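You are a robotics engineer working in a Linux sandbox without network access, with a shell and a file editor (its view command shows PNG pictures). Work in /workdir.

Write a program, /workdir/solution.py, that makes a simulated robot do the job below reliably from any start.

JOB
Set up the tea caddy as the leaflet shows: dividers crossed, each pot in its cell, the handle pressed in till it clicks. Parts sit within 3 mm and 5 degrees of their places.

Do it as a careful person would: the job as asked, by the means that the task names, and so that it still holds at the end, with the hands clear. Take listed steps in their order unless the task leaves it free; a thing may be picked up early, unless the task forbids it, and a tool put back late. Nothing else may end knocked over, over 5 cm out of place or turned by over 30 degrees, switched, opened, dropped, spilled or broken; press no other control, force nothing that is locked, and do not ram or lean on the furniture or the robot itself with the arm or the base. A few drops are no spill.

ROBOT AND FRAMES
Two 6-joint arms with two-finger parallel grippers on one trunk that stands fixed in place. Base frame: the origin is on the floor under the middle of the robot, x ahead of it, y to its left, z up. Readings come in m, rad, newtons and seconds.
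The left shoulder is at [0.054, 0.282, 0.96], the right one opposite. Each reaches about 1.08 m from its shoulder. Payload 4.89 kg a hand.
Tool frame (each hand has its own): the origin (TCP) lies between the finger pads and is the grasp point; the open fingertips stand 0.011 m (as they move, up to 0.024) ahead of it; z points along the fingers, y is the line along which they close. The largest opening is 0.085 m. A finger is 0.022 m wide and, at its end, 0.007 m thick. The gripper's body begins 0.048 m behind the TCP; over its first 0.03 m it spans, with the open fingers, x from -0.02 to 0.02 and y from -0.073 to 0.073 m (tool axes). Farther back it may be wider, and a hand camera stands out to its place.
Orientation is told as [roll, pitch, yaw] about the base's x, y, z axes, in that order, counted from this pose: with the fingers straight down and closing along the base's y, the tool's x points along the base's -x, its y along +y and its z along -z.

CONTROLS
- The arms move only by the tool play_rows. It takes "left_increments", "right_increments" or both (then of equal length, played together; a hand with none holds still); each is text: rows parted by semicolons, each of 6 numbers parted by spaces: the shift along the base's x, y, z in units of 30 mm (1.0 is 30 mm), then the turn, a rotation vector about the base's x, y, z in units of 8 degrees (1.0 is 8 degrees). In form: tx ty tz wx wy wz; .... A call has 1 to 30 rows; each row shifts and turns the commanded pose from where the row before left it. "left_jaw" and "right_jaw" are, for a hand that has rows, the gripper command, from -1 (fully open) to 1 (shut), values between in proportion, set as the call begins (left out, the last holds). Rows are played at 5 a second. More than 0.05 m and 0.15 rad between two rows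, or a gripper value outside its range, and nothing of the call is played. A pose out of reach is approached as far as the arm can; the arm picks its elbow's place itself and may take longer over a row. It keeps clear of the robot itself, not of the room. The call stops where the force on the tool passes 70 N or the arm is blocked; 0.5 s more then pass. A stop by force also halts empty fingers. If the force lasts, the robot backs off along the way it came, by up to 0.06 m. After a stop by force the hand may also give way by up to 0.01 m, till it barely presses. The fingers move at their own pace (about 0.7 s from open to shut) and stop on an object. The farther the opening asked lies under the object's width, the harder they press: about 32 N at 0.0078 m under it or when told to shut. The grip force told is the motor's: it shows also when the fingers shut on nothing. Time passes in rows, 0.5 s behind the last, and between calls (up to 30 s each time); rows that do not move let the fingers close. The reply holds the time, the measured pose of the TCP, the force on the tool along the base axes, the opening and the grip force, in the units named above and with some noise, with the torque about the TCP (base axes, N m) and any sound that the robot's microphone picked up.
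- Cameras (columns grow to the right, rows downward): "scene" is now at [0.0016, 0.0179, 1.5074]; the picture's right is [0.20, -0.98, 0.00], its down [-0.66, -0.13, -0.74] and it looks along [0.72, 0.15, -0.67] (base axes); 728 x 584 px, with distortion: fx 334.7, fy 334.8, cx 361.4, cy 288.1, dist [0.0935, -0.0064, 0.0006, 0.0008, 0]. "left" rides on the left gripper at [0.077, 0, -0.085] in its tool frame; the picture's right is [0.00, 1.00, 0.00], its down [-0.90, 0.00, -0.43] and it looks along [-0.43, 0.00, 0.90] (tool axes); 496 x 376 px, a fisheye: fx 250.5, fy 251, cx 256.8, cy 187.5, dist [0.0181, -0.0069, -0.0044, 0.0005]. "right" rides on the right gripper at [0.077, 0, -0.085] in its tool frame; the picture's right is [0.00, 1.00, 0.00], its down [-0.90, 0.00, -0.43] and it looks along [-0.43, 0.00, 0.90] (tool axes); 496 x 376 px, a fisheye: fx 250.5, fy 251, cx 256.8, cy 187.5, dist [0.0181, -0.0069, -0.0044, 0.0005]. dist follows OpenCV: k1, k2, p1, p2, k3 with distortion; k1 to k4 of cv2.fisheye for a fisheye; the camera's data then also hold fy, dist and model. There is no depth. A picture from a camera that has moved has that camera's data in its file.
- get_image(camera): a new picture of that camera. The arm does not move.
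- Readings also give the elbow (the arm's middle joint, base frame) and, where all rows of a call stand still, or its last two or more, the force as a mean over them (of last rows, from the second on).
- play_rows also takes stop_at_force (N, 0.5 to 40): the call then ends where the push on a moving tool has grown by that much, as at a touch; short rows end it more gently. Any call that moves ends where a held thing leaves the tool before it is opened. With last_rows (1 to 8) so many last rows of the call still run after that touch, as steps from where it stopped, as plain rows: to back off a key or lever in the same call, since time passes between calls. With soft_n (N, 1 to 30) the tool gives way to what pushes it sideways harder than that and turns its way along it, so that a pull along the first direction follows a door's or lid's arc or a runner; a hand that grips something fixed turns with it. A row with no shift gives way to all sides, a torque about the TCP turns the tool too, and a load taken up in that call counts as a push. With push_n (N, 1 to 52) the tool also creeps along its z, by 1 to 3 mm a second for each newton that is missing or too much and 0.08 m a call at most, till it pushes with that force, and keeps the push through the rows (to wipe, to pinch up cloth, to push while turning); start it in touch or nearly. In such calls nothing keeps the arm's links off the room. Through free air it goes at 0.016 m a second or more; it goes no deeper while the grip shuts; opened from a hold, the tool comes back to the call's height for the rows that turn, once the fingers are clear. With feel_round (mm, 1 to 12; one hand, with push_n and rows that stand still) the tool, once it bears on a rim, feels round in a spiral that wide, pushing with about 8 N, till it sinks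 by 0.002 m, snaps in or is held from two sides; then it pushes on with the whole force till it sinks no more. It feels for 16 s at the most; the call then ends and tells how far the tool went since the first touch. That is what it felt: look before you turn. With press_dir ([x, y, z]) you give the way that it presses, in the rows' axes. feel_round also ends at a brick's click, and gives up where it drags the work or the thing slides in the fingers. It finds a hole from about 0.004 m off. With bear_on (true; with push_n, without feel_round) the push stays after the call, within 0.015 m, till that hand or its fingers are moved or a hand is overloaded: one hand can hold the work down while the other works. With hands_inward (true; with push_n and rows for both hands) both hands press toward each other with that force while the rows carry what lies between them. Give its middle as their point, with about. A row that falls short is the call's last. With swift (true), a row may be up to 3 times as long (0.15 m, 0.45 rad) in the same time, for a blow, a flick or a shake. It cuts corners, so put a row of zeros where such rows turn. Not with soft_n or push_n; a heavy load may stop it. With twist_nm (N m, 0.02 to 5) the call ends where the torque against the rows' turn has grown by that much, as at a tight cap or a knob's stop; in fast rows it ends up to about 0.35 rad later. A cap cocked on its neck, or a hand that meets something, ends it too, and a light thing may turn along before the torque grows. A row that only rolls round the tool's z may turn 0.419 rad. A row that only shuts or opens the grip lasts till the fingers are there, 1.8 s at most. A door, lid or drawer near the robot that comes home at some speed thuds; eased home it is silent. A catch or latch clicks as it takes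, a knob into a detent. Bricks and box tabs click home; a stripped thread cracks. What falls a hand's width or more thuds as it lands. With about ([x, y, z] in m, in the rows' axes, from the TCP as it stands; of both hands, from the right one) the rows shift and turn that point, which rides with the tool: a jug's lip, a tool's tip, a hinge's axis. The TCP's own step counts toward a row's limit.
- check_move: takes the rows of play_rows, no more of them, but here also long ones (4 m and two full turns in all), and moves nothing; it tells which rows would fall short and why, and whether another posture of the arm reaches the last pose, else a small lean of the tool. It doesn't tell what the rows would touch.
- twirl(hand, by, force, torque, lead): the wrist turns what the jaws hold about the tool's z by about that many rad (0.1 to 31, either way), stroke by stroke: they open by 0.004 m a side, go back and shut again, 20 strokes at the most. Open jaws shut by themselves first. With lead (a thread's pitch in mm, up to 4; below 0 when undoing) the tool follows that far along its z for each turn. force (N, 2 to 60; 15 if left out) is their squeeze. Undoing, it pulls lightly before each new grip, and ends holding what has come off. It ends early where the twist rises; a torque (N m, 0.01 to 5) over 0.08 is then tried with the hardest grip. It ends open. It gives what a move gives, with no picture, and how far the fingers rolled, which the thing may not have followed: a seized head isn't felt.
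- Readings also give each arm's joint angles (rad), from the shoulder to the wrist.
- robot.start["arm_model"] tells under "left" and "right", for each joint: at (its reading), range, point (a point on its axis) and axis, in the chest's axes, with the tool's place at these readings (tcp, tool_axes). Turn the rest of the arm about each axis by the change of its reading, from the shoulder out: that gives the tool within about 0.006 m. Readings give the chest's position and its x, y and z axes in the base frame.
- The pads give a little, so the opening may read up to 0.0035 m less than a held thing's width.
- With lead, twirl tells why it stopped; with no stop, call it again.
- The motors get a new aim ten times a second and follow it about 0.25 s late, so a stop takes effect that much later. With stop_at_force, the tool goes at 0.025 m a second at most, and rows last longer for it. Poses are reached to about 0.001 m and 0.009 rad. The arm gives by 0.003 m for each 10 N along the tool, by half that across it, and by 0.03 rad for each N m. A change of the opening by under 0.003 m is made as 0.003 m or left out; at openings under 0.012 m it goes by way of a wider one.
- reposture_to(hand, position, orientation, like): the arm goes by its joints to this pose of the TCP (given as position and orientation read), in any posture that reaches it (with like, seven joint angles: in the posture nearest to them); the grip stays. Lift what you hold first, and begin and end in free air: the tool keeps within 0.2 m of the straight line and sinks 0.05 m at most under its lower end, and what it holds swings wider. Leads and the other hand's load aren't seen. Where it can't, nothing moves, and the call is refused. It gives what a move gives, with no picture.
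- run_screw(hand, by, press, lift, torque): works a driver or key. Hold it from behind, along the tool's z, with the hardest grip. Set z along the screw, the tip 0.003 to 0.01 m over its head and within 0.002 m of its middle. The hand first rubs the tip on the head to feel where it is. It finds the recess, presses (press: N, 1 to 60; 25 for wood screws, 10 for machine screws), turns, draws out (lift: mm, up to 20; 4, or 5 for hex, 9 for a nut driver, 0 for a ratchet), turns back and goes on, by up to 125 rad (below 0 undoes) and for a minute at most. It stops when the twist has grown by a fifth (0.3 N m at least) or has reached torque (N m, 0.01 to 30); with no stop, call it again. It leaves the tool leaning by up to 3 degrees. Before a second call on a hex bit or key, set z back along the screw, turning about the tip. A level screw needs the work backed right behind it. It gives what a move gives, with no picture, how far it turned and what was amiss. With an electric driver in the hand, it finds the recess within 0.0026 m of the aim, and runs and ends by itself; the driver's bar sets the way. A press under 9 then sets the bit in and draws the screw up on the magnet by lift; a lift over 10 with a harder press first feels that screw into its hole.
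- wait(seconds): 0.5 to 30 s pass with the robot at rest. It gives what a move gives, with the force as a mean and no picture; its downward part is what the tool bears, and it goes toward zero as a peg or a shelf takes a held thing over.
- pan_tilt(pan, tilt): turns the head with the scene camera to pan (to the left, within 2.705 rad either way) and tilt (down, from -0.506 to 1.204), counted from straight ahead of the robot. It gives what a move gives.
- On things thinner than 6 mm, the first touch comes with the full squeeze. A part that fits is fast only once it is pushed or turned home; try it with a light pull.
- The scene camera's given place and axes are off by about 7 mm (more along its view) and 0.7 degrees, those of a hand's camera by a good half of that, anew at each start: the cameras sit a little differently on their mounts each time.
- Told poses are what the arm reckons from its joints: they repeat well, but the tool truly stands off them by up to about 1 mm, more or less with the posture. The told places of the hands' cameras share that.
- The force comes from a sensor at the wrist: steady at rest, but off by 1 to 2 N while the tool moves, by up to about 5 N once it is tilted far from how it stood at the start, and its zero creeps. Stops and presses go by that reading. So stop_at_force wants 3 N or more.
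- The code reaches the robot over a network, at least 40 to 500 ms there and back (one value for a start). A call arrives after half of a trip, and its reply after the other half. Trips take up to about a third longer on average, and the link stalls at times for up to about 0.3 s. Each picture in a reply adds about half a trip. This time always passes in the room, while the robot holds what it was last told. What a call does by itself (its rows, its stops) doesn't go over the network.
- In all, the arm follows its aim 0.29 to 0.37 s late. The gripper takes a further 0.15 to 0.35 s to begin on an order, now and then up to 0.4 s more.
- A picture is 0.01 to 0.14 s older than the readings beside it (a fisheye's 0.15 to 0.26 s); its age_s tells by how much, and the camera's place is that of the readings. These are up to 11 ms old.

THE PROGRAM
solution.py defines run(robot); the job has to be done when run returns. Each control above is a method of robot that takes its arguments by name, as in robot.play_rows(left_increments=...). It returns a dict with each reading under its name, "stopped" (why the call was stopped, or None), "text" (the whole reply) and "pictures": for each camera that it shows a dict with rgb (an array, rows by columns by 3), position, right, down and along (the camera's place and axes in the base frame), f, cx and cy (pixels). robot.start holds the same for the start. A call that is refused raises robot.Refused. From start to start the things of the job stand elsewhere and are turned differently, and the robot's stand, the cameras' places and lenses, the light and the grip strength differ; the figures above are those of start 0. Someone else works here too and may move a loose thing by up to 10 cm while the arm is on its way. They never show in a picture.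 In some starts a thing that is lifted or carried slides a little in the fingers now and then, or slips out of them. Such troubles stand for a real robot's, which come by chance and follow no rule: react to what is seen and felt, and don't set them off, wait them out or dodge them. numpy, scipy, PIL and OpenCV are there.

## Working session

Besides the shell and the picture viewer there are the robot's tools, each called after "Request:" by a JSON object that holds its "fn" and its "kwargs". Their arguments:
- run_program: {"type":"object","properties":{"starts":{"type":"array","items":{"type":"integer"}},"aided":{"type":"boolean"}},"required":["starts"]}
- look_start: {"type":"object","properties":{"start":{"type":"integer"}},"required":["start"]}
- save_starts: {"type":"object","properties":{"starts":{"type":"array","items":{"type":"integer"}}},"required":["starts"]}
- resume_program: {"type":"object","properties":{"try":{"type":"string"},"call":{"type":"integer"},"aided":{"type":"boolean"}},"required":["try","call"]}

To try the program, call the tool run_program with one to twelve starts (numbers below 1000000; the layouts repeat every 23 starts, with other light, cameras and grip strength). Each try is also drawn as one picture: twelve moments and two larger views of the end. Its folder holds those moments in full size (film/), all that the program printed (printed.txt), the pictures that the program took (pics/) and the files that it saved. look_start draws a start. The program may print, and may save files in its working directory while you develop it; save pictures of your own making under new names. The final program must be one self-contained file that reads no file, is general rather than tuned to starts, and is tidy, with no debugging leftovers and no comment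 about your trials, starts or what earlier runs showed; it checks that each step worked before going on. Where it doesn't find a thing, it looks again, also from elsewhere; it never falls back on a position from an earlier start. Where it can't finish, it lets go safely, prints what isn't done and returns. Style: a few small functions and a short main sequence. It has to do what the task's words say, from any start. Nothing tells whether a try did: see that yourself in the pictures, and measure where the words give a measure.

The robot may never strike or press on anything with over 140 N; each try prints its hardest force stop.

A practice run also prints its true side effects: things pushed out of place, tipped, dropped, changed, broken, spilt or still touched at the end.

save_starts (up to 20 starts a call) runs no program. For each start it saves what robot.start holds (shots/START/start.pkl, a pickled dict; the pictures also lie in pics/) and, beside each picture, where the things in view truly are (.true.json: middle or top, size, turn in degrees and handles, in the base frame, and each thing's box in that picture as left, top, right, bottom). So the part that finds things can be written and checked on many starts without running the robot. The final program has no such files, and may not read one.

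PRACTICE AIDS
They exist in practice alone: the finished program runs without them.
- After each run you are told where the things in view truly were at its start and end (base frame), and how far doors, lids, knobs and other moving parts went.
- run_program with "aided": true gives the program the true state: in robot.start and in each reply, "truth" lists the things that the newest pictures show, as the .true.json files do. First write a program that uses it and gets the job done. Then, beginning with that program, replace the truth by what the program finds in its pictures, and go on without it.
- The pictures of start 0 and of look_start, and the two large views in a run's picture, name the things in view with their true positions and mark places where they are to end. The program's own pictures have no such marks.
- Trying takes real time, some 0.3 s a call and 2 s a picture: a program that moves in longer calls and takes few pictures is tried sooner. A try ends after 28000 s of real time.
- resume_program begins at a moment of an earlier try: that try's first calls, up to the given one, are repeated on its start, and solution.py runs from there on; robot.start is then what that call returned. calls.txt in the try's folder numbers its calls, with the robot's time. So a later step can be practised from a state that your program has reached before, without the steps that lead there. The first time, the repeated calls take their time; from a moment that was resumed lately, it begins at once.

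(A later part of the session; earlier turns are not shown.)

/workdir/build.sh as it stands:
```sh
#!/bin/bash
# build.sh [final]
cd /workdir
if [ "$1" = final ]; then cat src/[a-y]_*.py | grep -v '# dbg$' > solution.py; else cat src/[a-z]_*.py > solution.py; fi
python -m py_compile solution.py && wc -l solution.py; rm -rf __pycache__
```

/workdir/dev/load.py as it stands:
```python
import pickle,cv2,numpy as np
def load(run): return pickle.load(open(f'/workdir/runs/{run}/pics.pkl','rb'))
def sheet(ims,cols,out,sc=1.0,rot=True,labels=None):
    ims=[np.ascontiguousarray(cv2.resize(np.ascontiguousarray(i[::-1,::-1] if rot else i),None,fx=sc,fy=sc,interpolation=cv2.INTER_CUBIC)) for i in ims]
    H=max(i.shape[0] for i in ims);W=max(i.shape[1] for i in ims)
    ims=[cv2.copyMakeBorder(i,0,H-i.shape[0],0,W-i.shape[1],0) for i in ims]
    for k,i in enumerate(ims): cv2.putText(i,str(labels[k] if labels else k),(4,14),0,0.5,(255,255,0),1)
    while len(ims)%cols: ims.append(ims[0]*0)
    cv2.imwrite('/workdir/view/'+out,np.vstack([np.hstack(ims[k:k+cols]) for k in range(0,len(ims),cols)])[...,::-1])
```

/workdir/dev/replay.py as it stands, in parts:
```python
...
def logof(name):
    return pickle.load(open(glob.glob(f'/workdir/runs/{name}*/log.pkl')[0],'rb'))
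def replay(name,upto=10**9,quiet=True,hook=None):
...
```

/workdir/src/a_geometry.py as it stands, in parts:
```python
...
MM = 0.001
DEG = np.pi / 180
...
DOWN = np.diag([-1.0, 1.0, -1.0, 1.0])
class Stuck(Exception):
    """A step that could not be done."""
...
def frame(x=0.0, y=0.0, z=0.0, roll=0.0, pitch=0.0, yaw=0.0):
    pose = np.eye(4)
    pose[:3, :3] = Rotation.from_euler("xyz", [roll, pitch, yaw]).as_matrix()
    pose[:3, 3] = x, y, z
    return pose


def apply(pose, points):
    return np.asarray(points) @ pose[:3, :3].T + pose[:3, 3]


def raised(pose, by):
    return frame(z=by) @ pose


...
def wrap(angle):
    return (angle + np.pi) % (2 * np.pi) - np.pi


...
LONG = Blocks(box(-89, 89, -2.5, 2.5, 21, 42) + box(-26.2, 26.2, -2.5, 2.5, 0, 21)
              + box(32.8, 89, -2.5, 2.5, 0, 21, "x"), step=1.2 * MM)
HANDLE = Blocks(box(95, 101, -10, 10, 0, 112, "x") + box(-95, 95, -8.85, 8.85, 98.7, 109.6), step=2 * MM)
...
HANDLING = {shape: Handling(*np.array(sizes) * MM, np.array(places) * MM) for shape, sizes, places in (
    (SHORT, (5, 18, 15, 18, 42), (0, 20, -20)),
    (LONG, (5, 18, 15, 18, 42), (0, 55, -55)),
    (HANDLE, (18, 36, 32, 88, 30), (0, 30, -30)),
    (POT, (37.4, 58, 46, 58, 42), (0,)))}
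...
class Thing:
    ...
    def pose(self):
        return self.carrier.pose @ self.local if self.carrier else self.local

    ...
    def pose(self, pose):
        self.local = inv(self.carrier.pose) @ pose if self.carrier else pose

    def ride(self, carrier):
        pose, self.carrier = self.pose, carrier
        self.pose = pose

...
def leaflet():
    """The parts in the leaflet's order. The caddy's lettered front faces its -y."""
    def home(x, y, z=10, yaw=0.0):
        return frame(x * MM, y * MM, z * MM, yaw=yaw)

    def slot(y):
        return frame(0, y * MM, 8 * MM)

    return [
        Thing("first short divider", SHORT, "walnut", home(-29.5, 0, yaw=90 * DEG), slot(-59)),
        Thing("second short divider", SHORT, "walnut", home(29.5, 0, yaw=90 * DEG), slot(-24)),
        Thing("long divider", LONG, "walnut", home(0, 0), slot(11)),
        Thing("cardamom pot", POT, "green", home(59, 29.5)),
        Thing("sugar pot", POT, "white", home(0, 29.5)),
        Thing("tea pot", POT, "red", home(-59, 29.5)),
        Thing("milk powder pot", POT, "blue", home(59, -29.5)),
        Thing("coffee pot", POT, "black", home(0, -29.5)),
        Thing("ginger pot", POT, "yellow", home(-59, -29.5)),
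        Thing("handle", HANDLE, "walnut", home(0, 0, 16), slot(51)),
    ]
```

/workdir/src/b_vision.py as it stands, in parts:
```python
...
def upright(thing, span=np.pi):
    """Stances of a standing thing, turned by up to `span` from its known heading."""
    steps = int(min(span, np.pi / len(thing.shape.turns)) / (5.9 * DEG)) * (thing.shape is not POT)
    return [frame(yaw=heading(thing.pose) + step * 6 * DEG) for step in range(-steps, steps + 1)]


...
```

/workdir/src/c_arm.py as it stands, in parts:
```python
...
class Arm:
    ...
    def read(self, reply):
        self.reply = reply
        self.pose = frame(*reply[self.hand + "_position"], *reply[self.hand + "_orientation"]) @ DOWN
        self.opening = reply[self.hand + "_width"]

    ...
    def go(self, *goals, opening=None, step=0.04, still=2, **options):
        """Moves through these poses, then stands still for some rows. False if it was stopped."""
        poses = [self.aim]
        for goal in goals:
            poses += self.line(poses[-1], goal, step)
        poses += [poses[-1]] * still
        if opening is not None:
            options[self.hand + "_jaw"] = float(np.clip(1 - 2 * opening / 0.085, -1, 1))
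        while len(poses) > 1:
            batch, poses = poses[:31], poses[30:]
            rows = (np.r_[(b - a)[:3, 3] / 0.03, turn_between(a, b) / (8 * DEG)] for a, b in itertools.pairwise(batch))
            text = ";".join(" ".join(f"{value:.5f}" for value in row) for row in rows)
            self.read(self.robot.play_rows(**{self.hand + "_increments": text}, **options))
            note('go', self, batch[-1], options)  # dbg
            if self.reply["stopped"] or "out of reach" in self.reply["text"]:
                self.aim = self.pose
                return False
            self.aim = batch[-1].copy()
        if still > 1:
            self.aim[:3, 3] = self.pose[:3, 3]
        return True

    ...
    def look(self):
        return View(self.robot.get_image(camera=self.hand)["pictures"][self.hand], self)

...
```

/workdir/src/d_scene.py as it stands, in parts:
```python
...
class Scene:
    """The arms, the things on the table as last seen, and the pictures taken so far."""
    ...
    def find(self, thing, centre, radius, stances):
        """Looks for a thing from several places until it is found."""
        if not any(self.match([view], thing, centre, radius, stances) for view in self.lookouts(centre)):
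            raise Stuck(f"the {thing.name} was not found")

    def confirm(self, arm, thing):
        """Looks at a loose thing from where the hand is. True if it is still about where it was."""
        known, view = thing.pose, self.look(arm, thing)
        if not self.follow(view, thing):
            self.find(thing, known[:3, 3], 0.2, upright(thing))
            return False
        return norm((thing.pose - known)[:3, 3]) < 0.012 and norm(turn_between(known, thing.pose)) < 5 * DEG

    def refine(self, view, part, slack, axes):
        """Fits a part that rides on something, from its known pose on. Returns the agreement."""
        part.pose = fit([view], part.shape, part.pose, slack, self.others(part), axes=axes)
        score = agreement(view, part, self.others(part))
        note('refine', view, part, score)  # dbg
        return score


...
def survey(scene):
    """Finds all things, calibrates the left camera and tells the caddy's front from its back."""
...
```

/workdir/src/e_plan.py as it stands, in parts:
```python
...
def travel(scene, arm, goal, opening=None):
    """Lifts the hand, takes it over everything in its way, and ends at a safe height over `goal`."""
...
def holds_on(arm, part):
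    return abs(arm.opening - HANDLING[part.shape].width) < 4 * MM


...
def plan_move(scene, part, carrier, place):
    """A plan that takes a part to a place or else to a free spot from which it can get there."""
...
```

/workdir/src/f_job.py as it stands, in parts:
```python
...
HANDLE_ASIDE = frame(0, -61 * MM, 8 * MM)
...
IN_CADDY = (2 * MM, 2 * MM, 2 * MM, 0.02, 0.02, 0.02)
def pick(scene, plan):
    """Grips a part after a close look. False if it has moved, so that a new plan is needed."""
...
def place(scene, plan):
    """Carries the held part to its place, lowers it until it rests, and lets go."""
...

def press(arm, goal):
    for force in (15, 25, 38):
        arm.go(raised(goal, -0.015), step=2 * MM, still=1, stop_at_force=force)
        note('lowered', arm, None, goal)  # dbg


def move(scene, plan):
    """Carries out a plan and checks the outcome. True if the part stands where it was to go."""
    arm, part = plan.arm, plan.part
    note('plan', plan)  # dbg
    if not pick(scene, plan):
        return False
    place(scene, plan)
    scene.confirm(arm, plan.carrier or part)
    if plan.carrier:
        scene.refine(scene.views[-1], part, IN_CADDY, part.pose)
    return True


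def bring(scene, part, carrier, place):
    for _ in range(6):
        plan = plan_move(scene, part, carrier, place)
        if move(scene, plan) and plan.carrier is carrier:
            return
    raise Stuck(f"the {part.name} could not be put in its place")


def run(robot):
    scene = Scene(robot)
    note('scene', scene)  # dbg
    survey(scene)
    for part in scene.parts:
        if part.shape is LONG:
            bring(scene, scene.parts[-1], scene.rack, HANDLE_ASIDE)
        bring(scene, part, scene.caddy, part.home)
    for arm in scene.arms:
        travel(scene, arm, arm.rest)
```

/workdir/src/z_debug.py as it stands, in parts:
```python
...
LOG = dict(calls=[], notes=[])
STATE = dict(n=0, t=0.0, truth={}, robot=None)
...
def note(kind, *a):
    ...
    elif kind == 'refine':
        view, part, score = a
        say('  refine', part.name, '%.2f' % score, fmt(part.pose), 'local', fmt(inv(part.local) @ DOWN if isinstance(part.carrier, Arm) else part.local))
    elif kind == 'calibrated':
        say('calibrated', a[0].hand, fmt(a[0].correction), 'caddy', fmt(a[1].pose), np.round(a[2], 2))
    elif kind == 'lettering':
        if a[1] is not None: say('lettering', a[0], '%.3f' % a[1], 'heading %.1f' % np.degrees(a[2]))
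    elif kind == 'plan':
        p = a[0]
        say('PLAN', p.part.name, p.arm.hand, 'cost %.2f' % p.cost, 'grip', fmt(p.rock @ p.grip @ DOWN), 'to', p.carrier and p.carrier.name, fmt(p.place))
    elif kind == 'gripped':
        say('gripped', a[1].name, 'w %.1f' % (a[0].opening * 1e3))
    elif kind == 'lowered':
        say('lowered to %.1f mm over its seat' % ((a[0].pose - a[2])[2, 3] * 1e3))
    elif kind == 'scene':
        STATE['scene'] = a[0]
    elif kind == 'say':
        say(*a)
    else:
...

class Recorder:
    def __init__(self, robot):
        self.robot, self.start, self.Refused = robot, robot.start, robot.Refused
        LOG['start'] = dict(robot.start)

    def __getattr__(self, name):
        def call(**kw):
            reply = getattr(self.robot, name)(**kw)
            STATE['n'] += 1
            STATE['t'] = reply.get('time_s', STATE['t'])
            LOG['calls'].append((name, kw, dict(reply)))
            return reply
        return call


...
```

View /workdir/runs/008_start3/film.png

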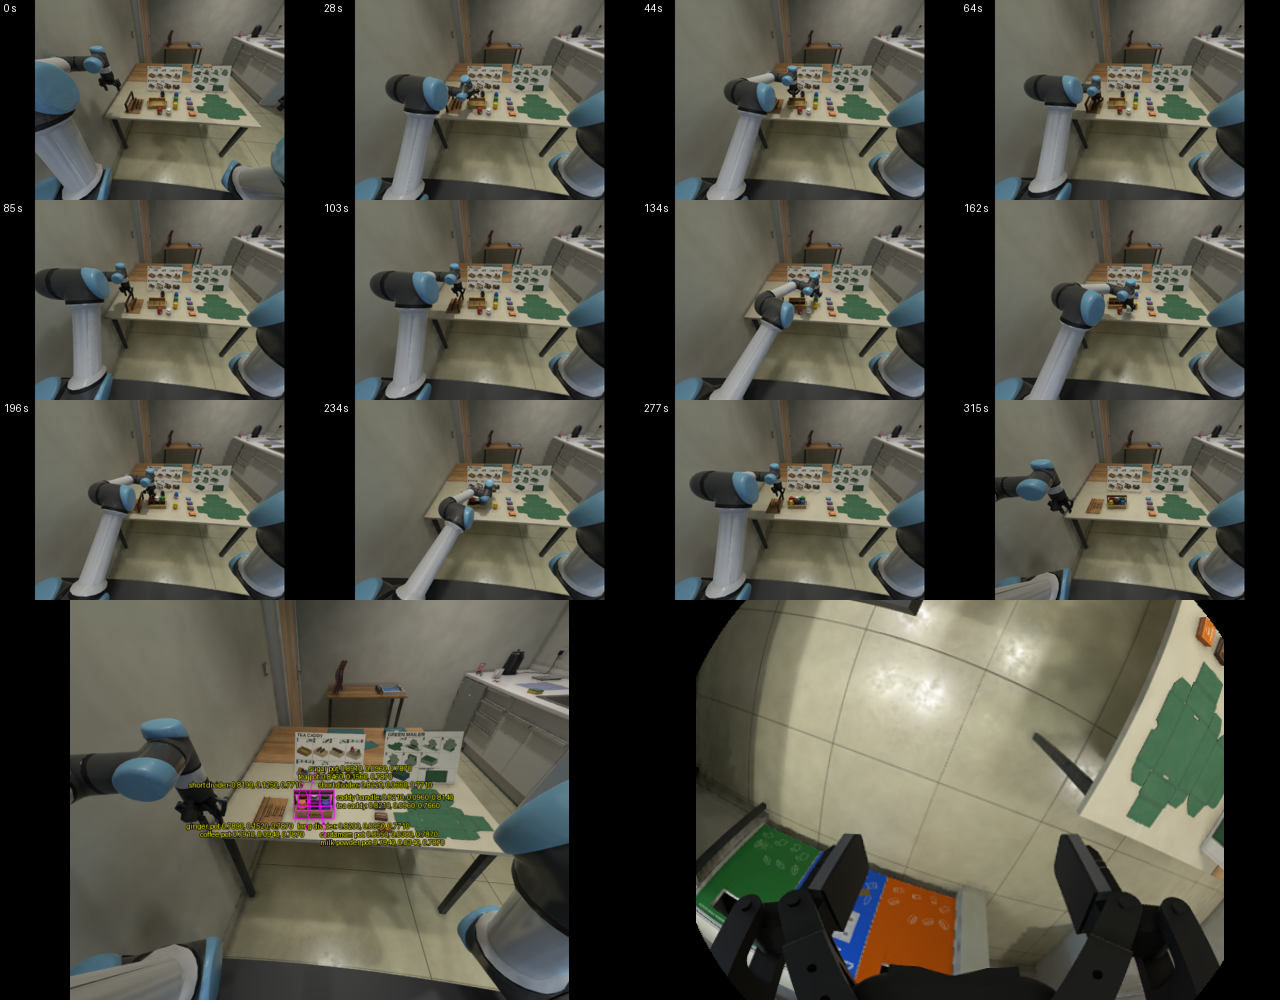

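```bash
cd /workdir/dev; cat > q1.py <<'E'
from replay import *
log=logof('008')
for i,(n,k,r) in enumerate(log['calls'],1):
    if i>=146:
        print(i,n,{a:b for a,b in k.items() if 'incr' not in a},r.get('heard'),r.get('stopped'))
        t=r.get('truth')
        if t:
            t=t if isinstance(t,list) else t.get('things',t)
            for x in t:
                if 'handle' in x['name'] or 'tea caddy'==x['name']: print('    ',x)
print(log['calls'][149][2]['text'])
print(log['calls'][150][2]['text'])
print([ (i,r.get('heard')) for i,(n,k,r) in enumerate(log['calls'],1) if r.get('heard')])
E
python q1.py; cat ../shots/3/pics/000_scene.true.json | head -60; ls ../view | head -50
```

```text
146 get_image {'camera': 'left'} None None
     {'name': 'tea caddy', 'centre': [0.821, 0.096, 0.766], 'size': [0.209, 0.129, 0.052], 'yaw': -87.0, 'tilt': 0, 'foot_top_z': [0.74, 0.792]}
     {'name': 'caddy handle', 'centre': [0.821, 0.096, 0.859], 'size': [0.202, 0.02, 0.112], 'yaw': -87.0, 'tilt': 0, 'foot_top_z': [0.803, 0.915]}
147 play_rows {} None None
     {'name': 'tea caddy', 'centre': [0.821, 0.096, 0.766], 'size': [0.209, 0.129, 0.052], 'yaw': -87.0, 'tilt': 0, 'foot_top_z': [0.74, 0.792]}
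     {'name': 'caddy handle', 'centre': [0.821, 0.096, 0.847], 'size': [0.202, 0.02, 0.112], 'yaw': -87.0, 'tilt': 0, 'foot_top_z': [0.791, 0.904]}
148 play_rows {'stop_at_force': 5} None stopped in row 10 (left hand): the force on the tool changed by as much as was asked; the commanded pose now lies on the row's line, as far along as the tool got
     {'name': 'tea caddy', 'centre': [0.821, 0.096, 0.766], 'size': [0.209, 0.129, 0.052], 'yaw': -87.0, 'tilt': 0, 'foot_top_z': [0.74, 0.792]}
     {'name': 'caddy handle', 'centre': [0.821, 0.096, 0.815], 'size': [0.202, 0.02, 0.112], 'yaw': -87.0, 'tilt': 0, 'foot_top_z': [0.759, 0.871]}
149 play_rows {'stop_at_force': 15} None stopped in row 7 (left hand): the force on the tool changed by as much as was asked; the commanded pose now lies on the row's line, as far along as the tool got
     {'name': 'tea caddy', 'centre': [0.821, 0.096, 0.766], 'size': [0.209, 0.129, 0.052], 'yaw': -87.0, 'tilt': 0, 'foot_top_z': [0.74, 0.792]}
     {'name': 'caddy handle', 'centre': [0.821, 0.096, 0.815], 'size': [0.202, 0.02, 0.112], 'yaw': -87.0, 'tilt': 0, 'foot_top_z': [0.759, 0.871]}
150 play_rows {'stop_at_force': 25} snap stopped in row 8 (left hand): the force on the tool changed by as much as was asked; the commanded pose now lies on the row's line, as far along as the tool got
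     {'name': 'tea caddy', 'centre': [0.821, 0.096, 0.766], 'size': [0.209, 0.129, 0.052], 'yaw': -87.0, 'tilt': 0, 'foot_top_z': [0.74, 0.792]}
     {'name': 'caddy handle', 'centre': [0.821, 0.096, 0.814], 'size': [0.202, 0.02, 0.112], 'yaw': -87.0, 'tilt': 0, 'foot_top_z': [0.758, 0.87]}
151 play_rows {'stop_at_force': 38} None None
     {'name': 'tea caddy', 'centre': [0.821, 0.096, 0.766], 'size': [0.209, 0.129, 0.052], 'yaw': -87.0, 'tilt': 0, 'foot_top_z': [0.74, 0.792]}
     {'name': 'caddy handle', 'centre': [0.821, 0.096, 0.814], 'size': [0.202, 0.02, 0.112], 'yaw': -87.0, 'tilt': 0, 'foot_top_z': [0.758, 0.87]}
152 play_rows {'left_jaw': 0.24705882352941178} None None
     {'name': 'tea caddy', 'centre': [0.821, 0.096, 0.766], 'size': [0.209, 0.129, 0.052], 'yaw': -87.0, 'tilt': 0, 'foot_top_z': [0.74, 0.792]}
     {'name': 'caddy handle', 'centre': [0.821, 0.096, 0.814], 'size': [0.202, 0.02, 0.112], 'yaw': -87.0, 'tilt': 0, 'foot_top_z': [0.758, 0.87]}
153 play_rows {} None None
     {'name': 'tea caddy', 'centre': [0.821, 0.096, 0.766], 'size': [0.209, 0.129, 0.052], 'yaw': -87.0, 'tilt': 0, 'foot_top_z': [0.74, 0.792]}
     {'name': 'caddy handle', 'centre': [0.821, 0.096, 0.814], 'size': [0.202, 0.02, 0.112], 'yaw': -87.0, 'tilt': 0, 'foot_top_z': [0.758, 0.87]}
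154 get_image {'camera': 'left'} None None
     {'name': 'tea caddy', 'centre': [0.821, 0.096, 0.766], 'size': [0.209, 0.129, 0.052], 'yaw': -87.0, 'tilt': 0, 'foot_top_z': [0.74, 0.792]}
     {'name': 'caddy handle', 'centre': [0.821, 0.096, 0.814], 'size': [0.202, 0.02, 0.112], 'yaw': -87.0, 'tilt': 0, 'foot_top_z': [0.758, 0.87]}
155 play_rows {} None None
     {'name': 'tea caddy', 'centre': [0.821, 0.096, 0.766], 'size': [0.209, 0.129, 0.052], 'yaw': -87.0, 'tilt': 0, 'foot_top_z': [0.74, 0.792]}
     {'name': 'caddy handle', 'centre': [0.821, 0.096, 0.814], 'size': [0.202, 0.02, 0.112], 'yaw': -87.0, 'tilt': 0, 'foot_top_z': [0.758, 0.87]}
156 play_rows {} None None
     {'name': 'tea caddy', 'centre': [0.821, 0.096, 0.766], 'size': [0.209, 0.129, 0.052], 'yaw': -87.0, 'tilt': 0, 'foot_top_z': [0.74, 0.792]}
     {'name': 'caddy handle', 'centre': [0.821, 0.096, 0.814], 'size': [0.202, 0.02, 0.112], 'yaw': -87.0, 'tilt': 0, 'foot_top_z': [0.758, 0.87]}
time_s: 300.5
left_position: [0.8208, 0.0955, 0.8696]
left_orientation: [0.0, 0.002, -1.513]
left_ft_force: [-1.6, -0.3, 0.0]
left_wrist_torque: [0.06, -0.18, -0.01]
left_width: 0.0177
left_grasp_force: 37.0
left_joint angles: [0.241, 0.922, 0.0, 0.922, 1.843, 1.573, -1.272]
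left_elbow: [0.3868, 0.3319, 1.2172]
right_position: [0.3169, -0.692, 1.1393]
right_orientation: [0.0, -0.002, -1.174]
right_ft_force: [0.6, 1.0, 0.5]
right_wrist_torque: [-0.16, 0.07, -0.01]
right_width: 0.0853
right_grasp_force: 0.0
right_joint angles: [-1.18, -0.342, 0.0, 1.861, 1.518, 1.571, -0.005]
right_elbow: [0.0121, -0.2859, 1.3599]
left joints allow a turn about the tool's z of: [1.745, -4.189]
chest position: [0.0001, 0.0002, 0.9599]
chest axes: [[1.0, 0.0, 0.0], [0.0, 1.0, 0.0], [0.0, 0.0, 1.0]]
head pan, tilt: [0.066, 0.703]
heard: snap
stopped in row 8 (left hand): the force on the tool changed by as much as was asked; the commanded pose now lies on the row's line, as far along as the tool got
time_s: 303.2
left_position: [0.8206, 0.0954, 0.8684]
left_orientation: [0.004, 0.0, -1.514]
left_ft_force: [-6.2, 1.2, 26.8]
left_wrist_torque: [0.13, 0.12, -0.02]
left_width: 0.0177
left_grasp_force: 36.7
left_joint angles: [0.241, 0.923, 0.0, 0.923, 1.85, 1.571, -1.272]
left_elbow: [0.3878, 0.3319, 1.2158]
right_position: [0.3161, -0.6919, 1.1396]
right_orientation: [0.002, -0.002, -1.174]
right_ft_force: [0.5, 1.1, 0.4]
right_wrist_torque: [-0.18, 0.08, 0.0]
right_width: 0.0853
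right_grasp_force: 0.0
right_joint angles: [-1.18, -0.342, 0.0, 1.861, 1.518, 1.571, -0.005]
right_elbow: [0.0121, -0.2859, 1.3599]
left joints allow a turn about the tool's z of: [1.745, -4.189]
chest position: [-0.0009, -0.0001, 0.96]
chest axes: [[1.0, 0.0, 0.0009], [0.0, 1.0, 0.0], [-0.0009, 0.0, 1.0]]
head pan, tilt: [0.066, 0.703]
[(150, 'snap')]
{"time_s": 0.0, "things": [{"name": "tea caddy", "centre": [0.821, 0.096, 0.766], "size": [0.209, 0.129, 0.052], "yaw": -87.0, "tilt": 0, "foot_top_z": [0.74, 0.792], "box": [326, 284, 385, 319]}, {"name": "short divider", "centre": [0.791, 0.3, 0.769], "size": [0.119, 0.005, 0.042], "yaw": -1.0, "tilt": 0, "foot_top_z": [0.748, 0.79], "box": [293, 289, 304, 319]}, {"name": "short divider", "centre": [0.79, 0.265, 0.769], "size": [0.119, 0.005, 0.042], "yaw": -1.0, "tilt": 0, "foot_top_z": [0.748, 0.79], "box": [303, 289, 313, 320]}, {"name": "long divider", "centre": [0.791, 0.335, 0.769], "size": [0.178, 0.005, 0.042], "yaw": -1.0, "tilt": 0, "foot_top_z": [0.748, 0.79], "box": [280, 284, 297, 325]}, {"name": "tea pot", "centre": [0.701, 0.058, 0.777], "size": [0.05, 0.05, 0.074], "yaw": -10.0, "tilt": 0, "foot_top_z": [0.74, 0.814], "box": [356, 312, 371, 336]}, {"name": "sugar pot", "centre": [0.692, -0.028, 0.777], "size": [0.05, 0.05, 0.074], "yaw": -78.0, "tilt": 0, "foot_top_z": [0.74, 0.814], "box": [382, 315, 397, 339]}, {"name": "cardamom pot", "centre": [0.868, -0.105, 0.777], "size": [0.05, 0.05, 0.074], "yaw": -112.0, "tilt": 0, "foot_top_z": [0.74, 0.814], "box": [403, 282, 418, 302]}, {"name": "ginger pot", "centre": [0.779, -0.095, 0.777], "size": [0.05, 0.05, 0.074], "yaw": 91.0, "tilt": 0, "foot_top_z": [0.74, 0.814], "box": [401, 298, 416, 321]}, {"name": "coffee pot", "centre": [0.969, 0.043, 0.777], "size":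 [0.05, 0.05, 0.074], "yaw": 173.0, "tilt": 0, "foot_top_z": [0.74, 0.814], "box": [366, 264, 378, 284]}, {"name": "milk powder pot", "centre": [0.953, -0.114, 0.777], "size": [0.05, 0.05, 0.074], "yaw": -76.0, "tilt": 0, "foot_top_z": [0.74, 0.814], "box": [405, 268, 419, 287]}, {"name": "caddy handle", "centre": [0.792, 0.375, 0.804], "size": [0.202, 0.02, 0.112], "yaw": -1.0, "tilt": 0, "foot_top_z": [0.748, 0.86], "box": [260, 266, 289, 327]}, {"name": "divider rack", "centre": [0.791, 0.324, 0.75], "size": [0.14, 0.216, 0.02], "yaw": -91.0, "tilt": 0, "foot_top_z": [0.74, 0.76], "box": [265, 286, 318, 333]}]}a.png
b.png
c.png
m0.png
m12.png
m18.png
m6.png
```

```bash
cd /workdir; for r in 003 004 005; do echo $r; ls runs/${r}_start3/pics | grep -v json | tr '\n' ' '; echo; done; grep -n "" runs/003_start3/calls.txt | cut -c1-160 | head -40
```

```text
003
000_left.png 000_right.png 000_scene.png 
004
000_left.png 000_right.png 000_scene.png 002_left.png 005_left.png 007_left.png 009_left.png 012_left.png 015_left.png 018_left.png 
005
000_left.png 000_right.png 000_scene.png 006_left.png 008_left.png 011_left.png 013_left.png 016_left.png 018_left.png 021_left.png 023_left.png 026_left.png 028_left.png 032_left.png 035_left.png 037_left.png 041_left.png 059_left.png 061_left.png 064_left.png 066_left.png 068_left.png 071_left.png 073_left.png 075_left.png 078_left.png 080_left.png 083_left.png 085_left.png 088_left.png 090_left.png 093_left.png 095_left.png 098_left.png 100_left.png 102_left.png 108_right.png 110_right.png grep: runs/003_start3/calls.txt: No such file or directory
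```

```bash
cd /workdir; python - <<'E'
from PIL import Image
import glob
fs=sorted(glob.glob('runs/004_start3/pics/0*_left.png'))[1:]
W=Image.new('RGB',(496*4,376*2))
for i,f in enumerate(fs): W.paste(Image.open(f).rotate(180),((i%4)*496,(i//4)*376))
W.save('view/a.png')
E
```

```text
(no output)
```

View /workdir/view/a.png

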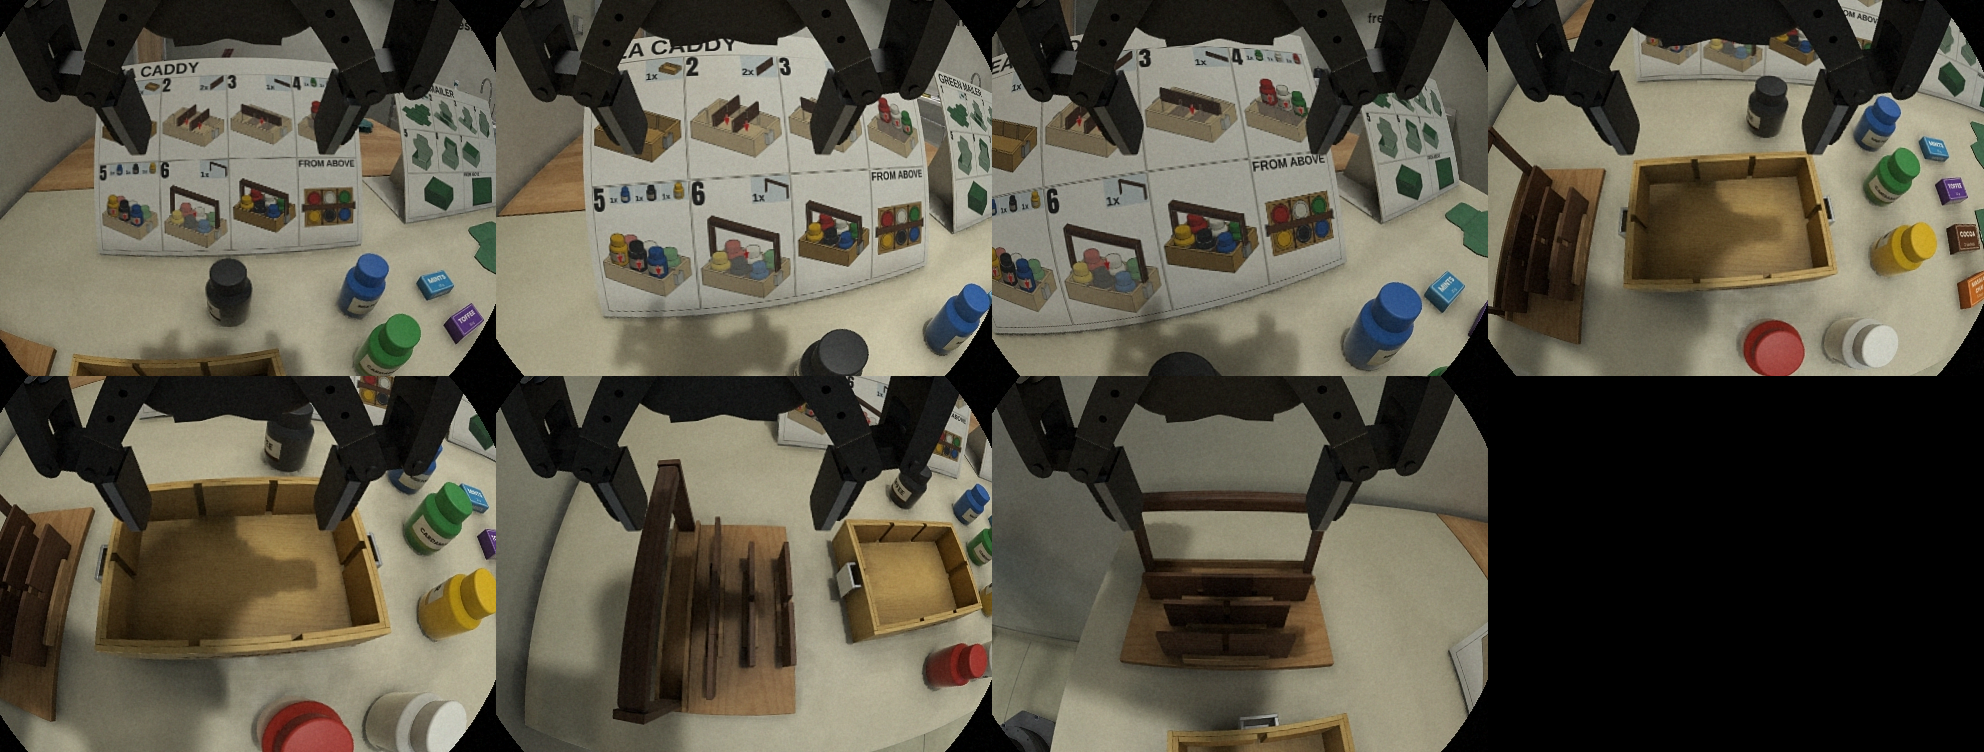

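```bash
cd /workdir; python - <<'E'
from PIL import Image
import glob
fs=sorted(glob.glob('runs/004_start3/pics/0*_left.png'))[1:]
a=Image.open(fs[1]).rotate(180).crop((90,90,440,320)).resize((1400,920),Image.LANCZOS)
W=Image.new('RGB',(2000,920)); W.paste(a,(0,0))
b=Image.open('start0/pics/000_left.png'); print(b.size)
W.paste(b.resize((600,455),Image.LANCZOS),(1400,0))
b=Image.open('start0/pics/000_right.png')
W.paste(b.resize((600,455),Image.LANCZOS),(1400,460))
W.save('view/a.png')
E
ls runs/008_start3/film start0/pics pics
```

```text
(496, 376)
pics:

runs/008_start3/film:
00_0s.png
01_28s.png
02_44s.png
03_64s.png
04_85s.png
05_103s.png
06_134s.png
07_162s.png
08_196s.png
09_234s.png
10_277s.png
11_315s.png

start0/pics:
000_left.json
000_left.png
000_right.json
000_right.png
000_scene.json
000_scene.png
```

View /workdir/view/a.png

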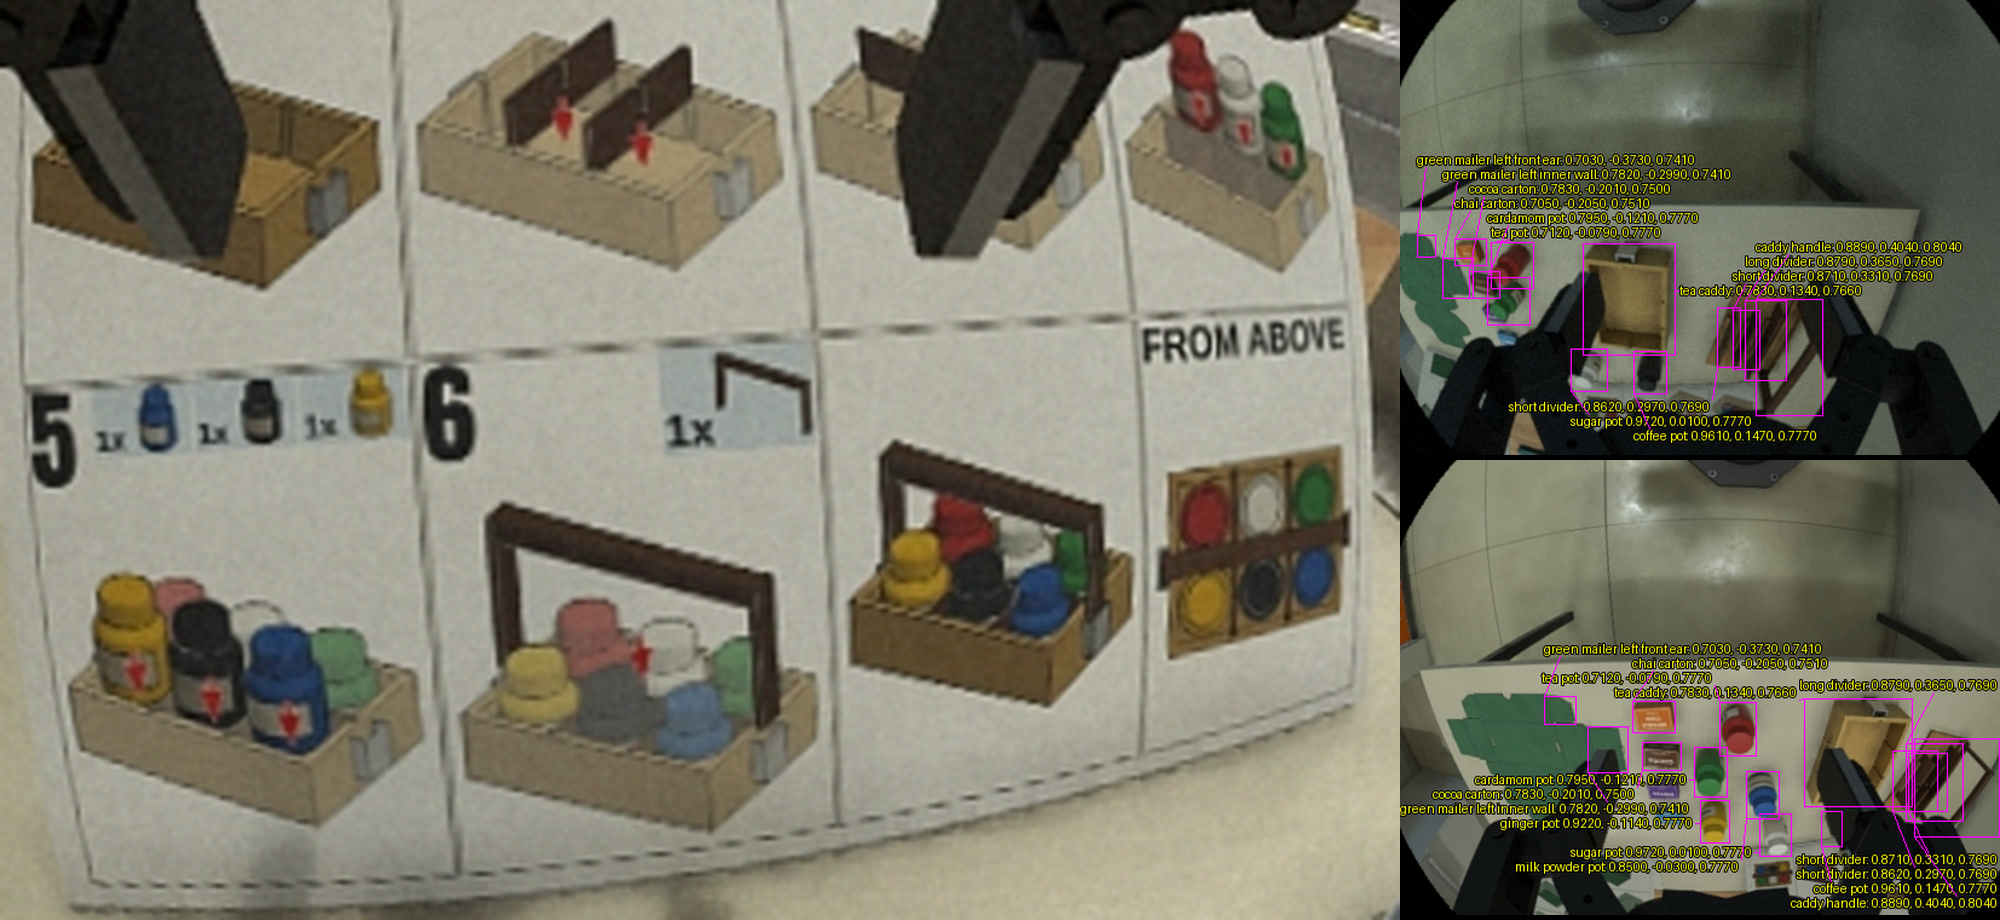

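```bash
cd /workdir; cp -r src src_008; python - <<'E'
import re
p='src/a_geometry.py'; s=open(p).read()
s=s.replace('home(0, 0, 16), slot(51)','home(0, 0, 17.5), slot(51)').replace("(HANDLE, (18, 36, 32, 88, 30)","(HANDLE, (18, 36, 32, 88, 28.5)")
open(p,'w').write(s)
p='src/c_arm.py'; s=open(p).read()
s=s.replace("""        if still > 1:
            self.aim[:3, 3] = self.pose[:3, 3]
""","""        if still > 1 and norm((self.aim - self.pose)[:3, 3]) < 3 * MM:
            self.aim[:3, 3] = self.pose[:3, 3]
""")
open(p,'w').write(s)
p='src/f_job.py'; s=open(p).read()
i=s.index('def press(')
s=s[:i]+'''def press(arm, goal):
    """Pushes the handle down, harder each time, until it clicks."""
    for force in (25, 32, 40):
        arm.go(raised(goal, -0.03), step=3 * MM, still=1, stop_at_force=force)
        note('lowered', arm, None, goal)  # dbg
        if arm.reply.get("heard"):
            return


def move(scene, plan):
    """Carries out a plan and checks the outcome. True if the part stands where it was to go."""
    arm, part = plan.arm, plan.part
    note('plan', plan)  # dbg
    if not pick(scene, plan):
        return False
    place(scene, plan)
    scene.confirm(arm, plan.carrier or part)
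    if plan.carrier:
        scene.refine(scene.views[-1], part, IN_CADDY, part.pose)
    return True


def recover(scene, arm, part):
    arm.go(still=3)
    scene.look(arm)
    if part.carrier is arm and holds_on(arm, part):
        raise Stuck("still holding")
    if part.carrier is arm:
        part.ride(None)
        part.pose = frame(*part.pose[:2, 3], scene.table)
    arm.go(opening=HANDLING[part.shape].take, still=4)
    travel(scene, arm, arm.aim)
    scene.look(arm)
    if not part.carrier:
        scene.find(part, part.pose[:3, 3], 0.2, upright(part))


def bring(scene, part, carrier, place):
    for _ in range(6):
        plan = plan_move(scene, part, carrier, place)
        try:
            if move(scene, plan) and plan.carrier is carrier:
                return
        except Mishap as mishap:
            print(f"Trying again: {mishap}.")
            recover(scene, plan.arm, part)
    raise Stuck(f"the {part.name} could not be put in its place")


def run(robot):
    scene = Scene(robot)
    note('scene', scene)  # dbg
    survey(scene)
    for part in scene.parts:
        if part.shape is LONG:
            bring(scene, scene.parts[-1], scene.rack, HANDLE_ASIDE)
        bring(scene, part, scene.caddy, part.home)
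    for arm in scene.arms:
        travel(scene, arm, arm.rest)
'''
open(p,'w').write(s)

p='src/z_debug.py'; s=open(p).read()
s=s.replace('''            LOG['calls'].append((name, kw, dict(reply)))
''','''            LOG['calls'].append((name, kw, dict(reply)))
            watch(reply)
''').replace('''        LOG['start'] = dict(robot.start)
''','''        LOG['start'] = dict(robot.start)
        STATE['truth'] = {}
        watch(robot.start)
''').replace('''class Recorder:''','''def watch(reply):
    """Prints what truly changed: in the tool's frame for a held thing."""
    things = reply.get('truth') or []
    things = things if isinstance(things, list) else things.get('things', [])
    known = STATE['truth']
    for t in things:
        name, c = t['name'], np.array(t.get('centre', [0, 0, 0]))
        if name.startswith('green mailer'):
            continue
        if name == 'short divider':
            pair = [k for k in known if k.startswith(name)]
            mates = [u for u in things if u['name'] == name]
            if len(pair) < 2 and all(norm(known[k][0] - c) > 0.02 for k in pair):
                name += str(len(pair))
            elif len(mates) == 2 and len(pair) == 2:
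                o = np.array([u for u in mates if u is not t][0]['centre'])
                a, b = (known[k][0] for k in pair)
                name = pair[0] if min(norm(a - c), norm(b - o)) <= min(norm(b - c), norm(a - o)) else pair[1]
            else:
                name = min(pair, key=lambda k: norm(known[k][0] - c))
        local = None
        for h in ('left', 'right'):
            T = frame(*reply[h + '_position'], *reply[h + '_orientation']) @ DOWN
            q = apply(inv(T), c)
            if reply[h + '_grasp_force'] > 10 and reply[h + '_width'] > 0.002 and norm(q) < 0.09 and abs(q[1]) < 0.006 and t['size'][2] > 0.03 and name != 'tea caddy':
                local = q
        if name in known:
            c0, l0, t0 = known[name]
            if local is not None and l0 is not None:
                if norm(local - l0) > 0.0022 or abs(t['tilt'] - t0['tilt']) > 1:
                    note('say', '    TRUTH SLID', name, np.round(l0 * 1e3, 1), '->', np.round(local * 1e3, 1), 'tilt', t['tilt'])
                else:
                    local = l0
            elif norm(c - c0) > 0.0018 or abs(t['tilt'] - t0['tilt']) > 1 or abs(wrap((t['yaw'] - t0['yaw']) * DEG)) > 2.5 * DEG:
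                if l0 is None and local is None:
                    note('say', '    TRUTH MOVED', name, np.round(c0 * 1e3), t0['yaw'], '->', np.round(c * 1e3), t['yaw'], 'tilt', t['tilt'])
            if l0 is not None and local is None:
                note('say', '    TRUTH LEFT', name, np.round(c * 1e3), t['yaw'], 'tilt', t['tilt'])
        known[name] = c, local, t


class Recorder:''')
open(p,'w').write(s)
E
./build.sh; cd dev; python - <<'E' 2>&1 | grep -E "TRUTH|DIVERG|Trace|Error"
from replay import *
replay('008',quiet=False)
E
```

```text
1193 solution.py
Traceback (most recent call last):
KeyError: 'left_position'
```

```bash
cd /workdir; python - <<'E'
p='src/z_debug.py'; s=open(p).read()
s=s.replace("""    things = reply.get('truth') or []
""","""    reply = STATE['reading'] = {**STATE.get('reading', {}), **reply}
    things = reply.get('truth') or []
""")
open(p,'w').write(s)
E
./build.sh; cd dev; python - <<'E' 2>&1 | grep -E "TRUTH|DIVERG|Trace|Error"
from replay import *
replay('008',quiet=False)
E
```

```text
1194 solution.py
[21 53.4s cpu22]     TRUTH LEFT short divider1 [819. 125. 771.] 3.0 tilt 0
[29 69.2s cpu24]     TRUTH SLID short divider0 [-0.5 -0.2 22.4] -> [-0.2  0.4 22. ] tilt 0
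[35 79.0s cpu25]     TRUTH LEFT short divider0 [823.  66. 771.] 3.0 tilt 0
[47 101.0s cpu27]     TRUTH LEFT caddy handle [791. 262. 804.] -1.0 tilt 0
[55 118.3s cpu28]     TRUTH SLID long divider [-0.7  0.4 22.1] -> [-0.6 -0.3 22.5] tilt 0
[59 122.6s cpu29]     TRUTH SLID short divider0 [-30.6   1.6  79.5] -> [-29.3   0.3  69.7] tilt 0
[59 122.6s cpu29]     TRUTH SLID short divider1 [28.6  1.  79.3] -> [29.8 -0.5 69. ] tilt 0
[60 126.1s cpu29]     TRUTH SLID short divider0 [-29.3   0.3  69.7] -> [-29.5  -0.1  22.2] tilt 0
[60 126.1s cpu29]     TRUTH SLID short divider1 [29.8 -0.5 69. ] -> [29.5  0.2 22.2] tilt 0
[61 128.0s cpu29]     TRUTH LEFT short divider0 [822.  66. 771.] 3.0 tilt 0
[61 128.0s cpu29]     TRUTH LEFT short divider1 [819. 125. 771.] 3.0 tilt 0
[61 128.0s cpu29]     TRUTH LEFT long divider [820.  95. 771.] -87.0 tilt 0
[73 152.0s cpu30]     TRUTH LEFT cardamom pot [855.  38. 787.] -96.0 tilt 0
[85 175.2s cpu32]     TRUTH LEFT short divider1 [819. 125. 771.] 3.0 tilt 0
[85 175.2s cpu32]     TRUTH LEFT sugar pot [851.  96. 787.] -89.0 tilt 0
[97 197.9s cpu33]     TRUTH LEFT tea pot [846. 156. 787.] -27.0 tilt 0
[109 221.5s cpu35]     TRUTH LEFT milk powder pot [793.  34. 787.] -66.0 tilt 0
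[112 226.5s cpu35]     TRUTH MOVED coffee pot [969.  43. 777.] 173.0 -> [981. -44. 777.] -180.0 tilt 0
[123 247.0s cpu36]     TRUTH LEFT coffee pot [791.  94. 787.] 161.0 tilt 0
[135 272.2s cpu38]     TRUTH LEFT short divider1 [819. 125. 771.] 3.0 tilt 0
[135 272.2s cpu38]     TRUTH LEFT ginger pot [789. 152. 787.] 74.0 tilt 0
[152 305.9s cpu39]     TRUTH LEFT caddy handle [821.  96. 814.] -87.0 tilt 0
DIVERGED at 153 play_rows get_image
```

```bash
cd /workdir; python - <<'E'
p='src/z_debug.py'; s=open(p).read()
s=s.replace("""and norm(q) < 0.09 and abs(q[1]) < 0.006 and t['size'][2] > 0.03 and name != 'tea caddy':""","""and norm(q) < 0.09 and abs(q[1]) < 0.006 and t['name'].replace('caddy ', '') in STATE.get('part', '').replace('first ', '').replace('second ', '').split('|'):""")
s=s.replace("""        p = a[0]
""","""        p = a[0]
        STATE['part'] = p.part.name
""").replace("abs(t['tilt'] - t0['tilt']) > 1:\n                    note('say', '    TRUTH SLID'","abs(t['tilt'] - t0['tilt']) > 2:\n                    note('say', '    TRUTH SLID'")
open(p,'w').write(s)
E
./build.sh; cd dev; python - <<'E' 2>&1 | grep -E "TRUTH|DIVERG|Trace|Error"
from replay import *
replay('008',quiet=False)
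E
```

```text
1195 solution.py
[21 53.4s cpu23]     TRUTH LEFT short divider1 [819. 125. 771.] 3.0 tilt 0
[29 69.2s cpu24]     TRUTH SLID short divider0 [-0.5 -0.2 22.4] -> [-0.2  0.4 22. ] tilt 0
[35 79.0s cpu25]     TRUTH LEFT short divider0 [823.  66. 771.] 3.0 tilt 0
[47 101.0s cpu27]     TRUTH LEFT caddy handle [791. 262. 804.] -1.0 tilt 0
[55 118.3s cpu28]     TRUTH SLID long divider [-0.7  0.4 22.1] -> [-0.6 -0.3 22.5] tilt 0
[61 128.0s cpu29]     TRUTH LEFT long divider [820.  95. 771.] -87.0 tilt 0
[73 152.0s cpu30]     TRUTH LEFT cardamom pot [855.  38. 787.] -96.0 tilt 0
[85 175.2s cpu32]     TRUTH LEFT sugar pot [851.  96. 787.] -89.0 tilt 0
[97 197.9s cpu33]     TRUTH LEFT tea pot [846. 156. 787.] -27.0 tilt 0
[109 221.5s cpu35]     TRUTH LEFT milk powder pot [793.  34. 787.] -66.0 tilt 0
[112 226.5s cpu35]     TRUTH MOVED coffee pot [969.  43. 777.] 173.0 -> [981. -44. 777.] -180.0 tilt 0
[123 247.0s cpu36]     TRUTH LEFT coffee pot [791.  94. 787.] 161.0 tilt 0
[135 272.2s cpu38]     TRUTH LEFT ginger pot [789. 152. 787.] 74.0 tilt 0
[152 305.9s cpu39]     TRUTH LEFT caddy handle [821.  96. 814.] -87.0 tilt 0
DIVERGED at 153 play_rows get_image
```

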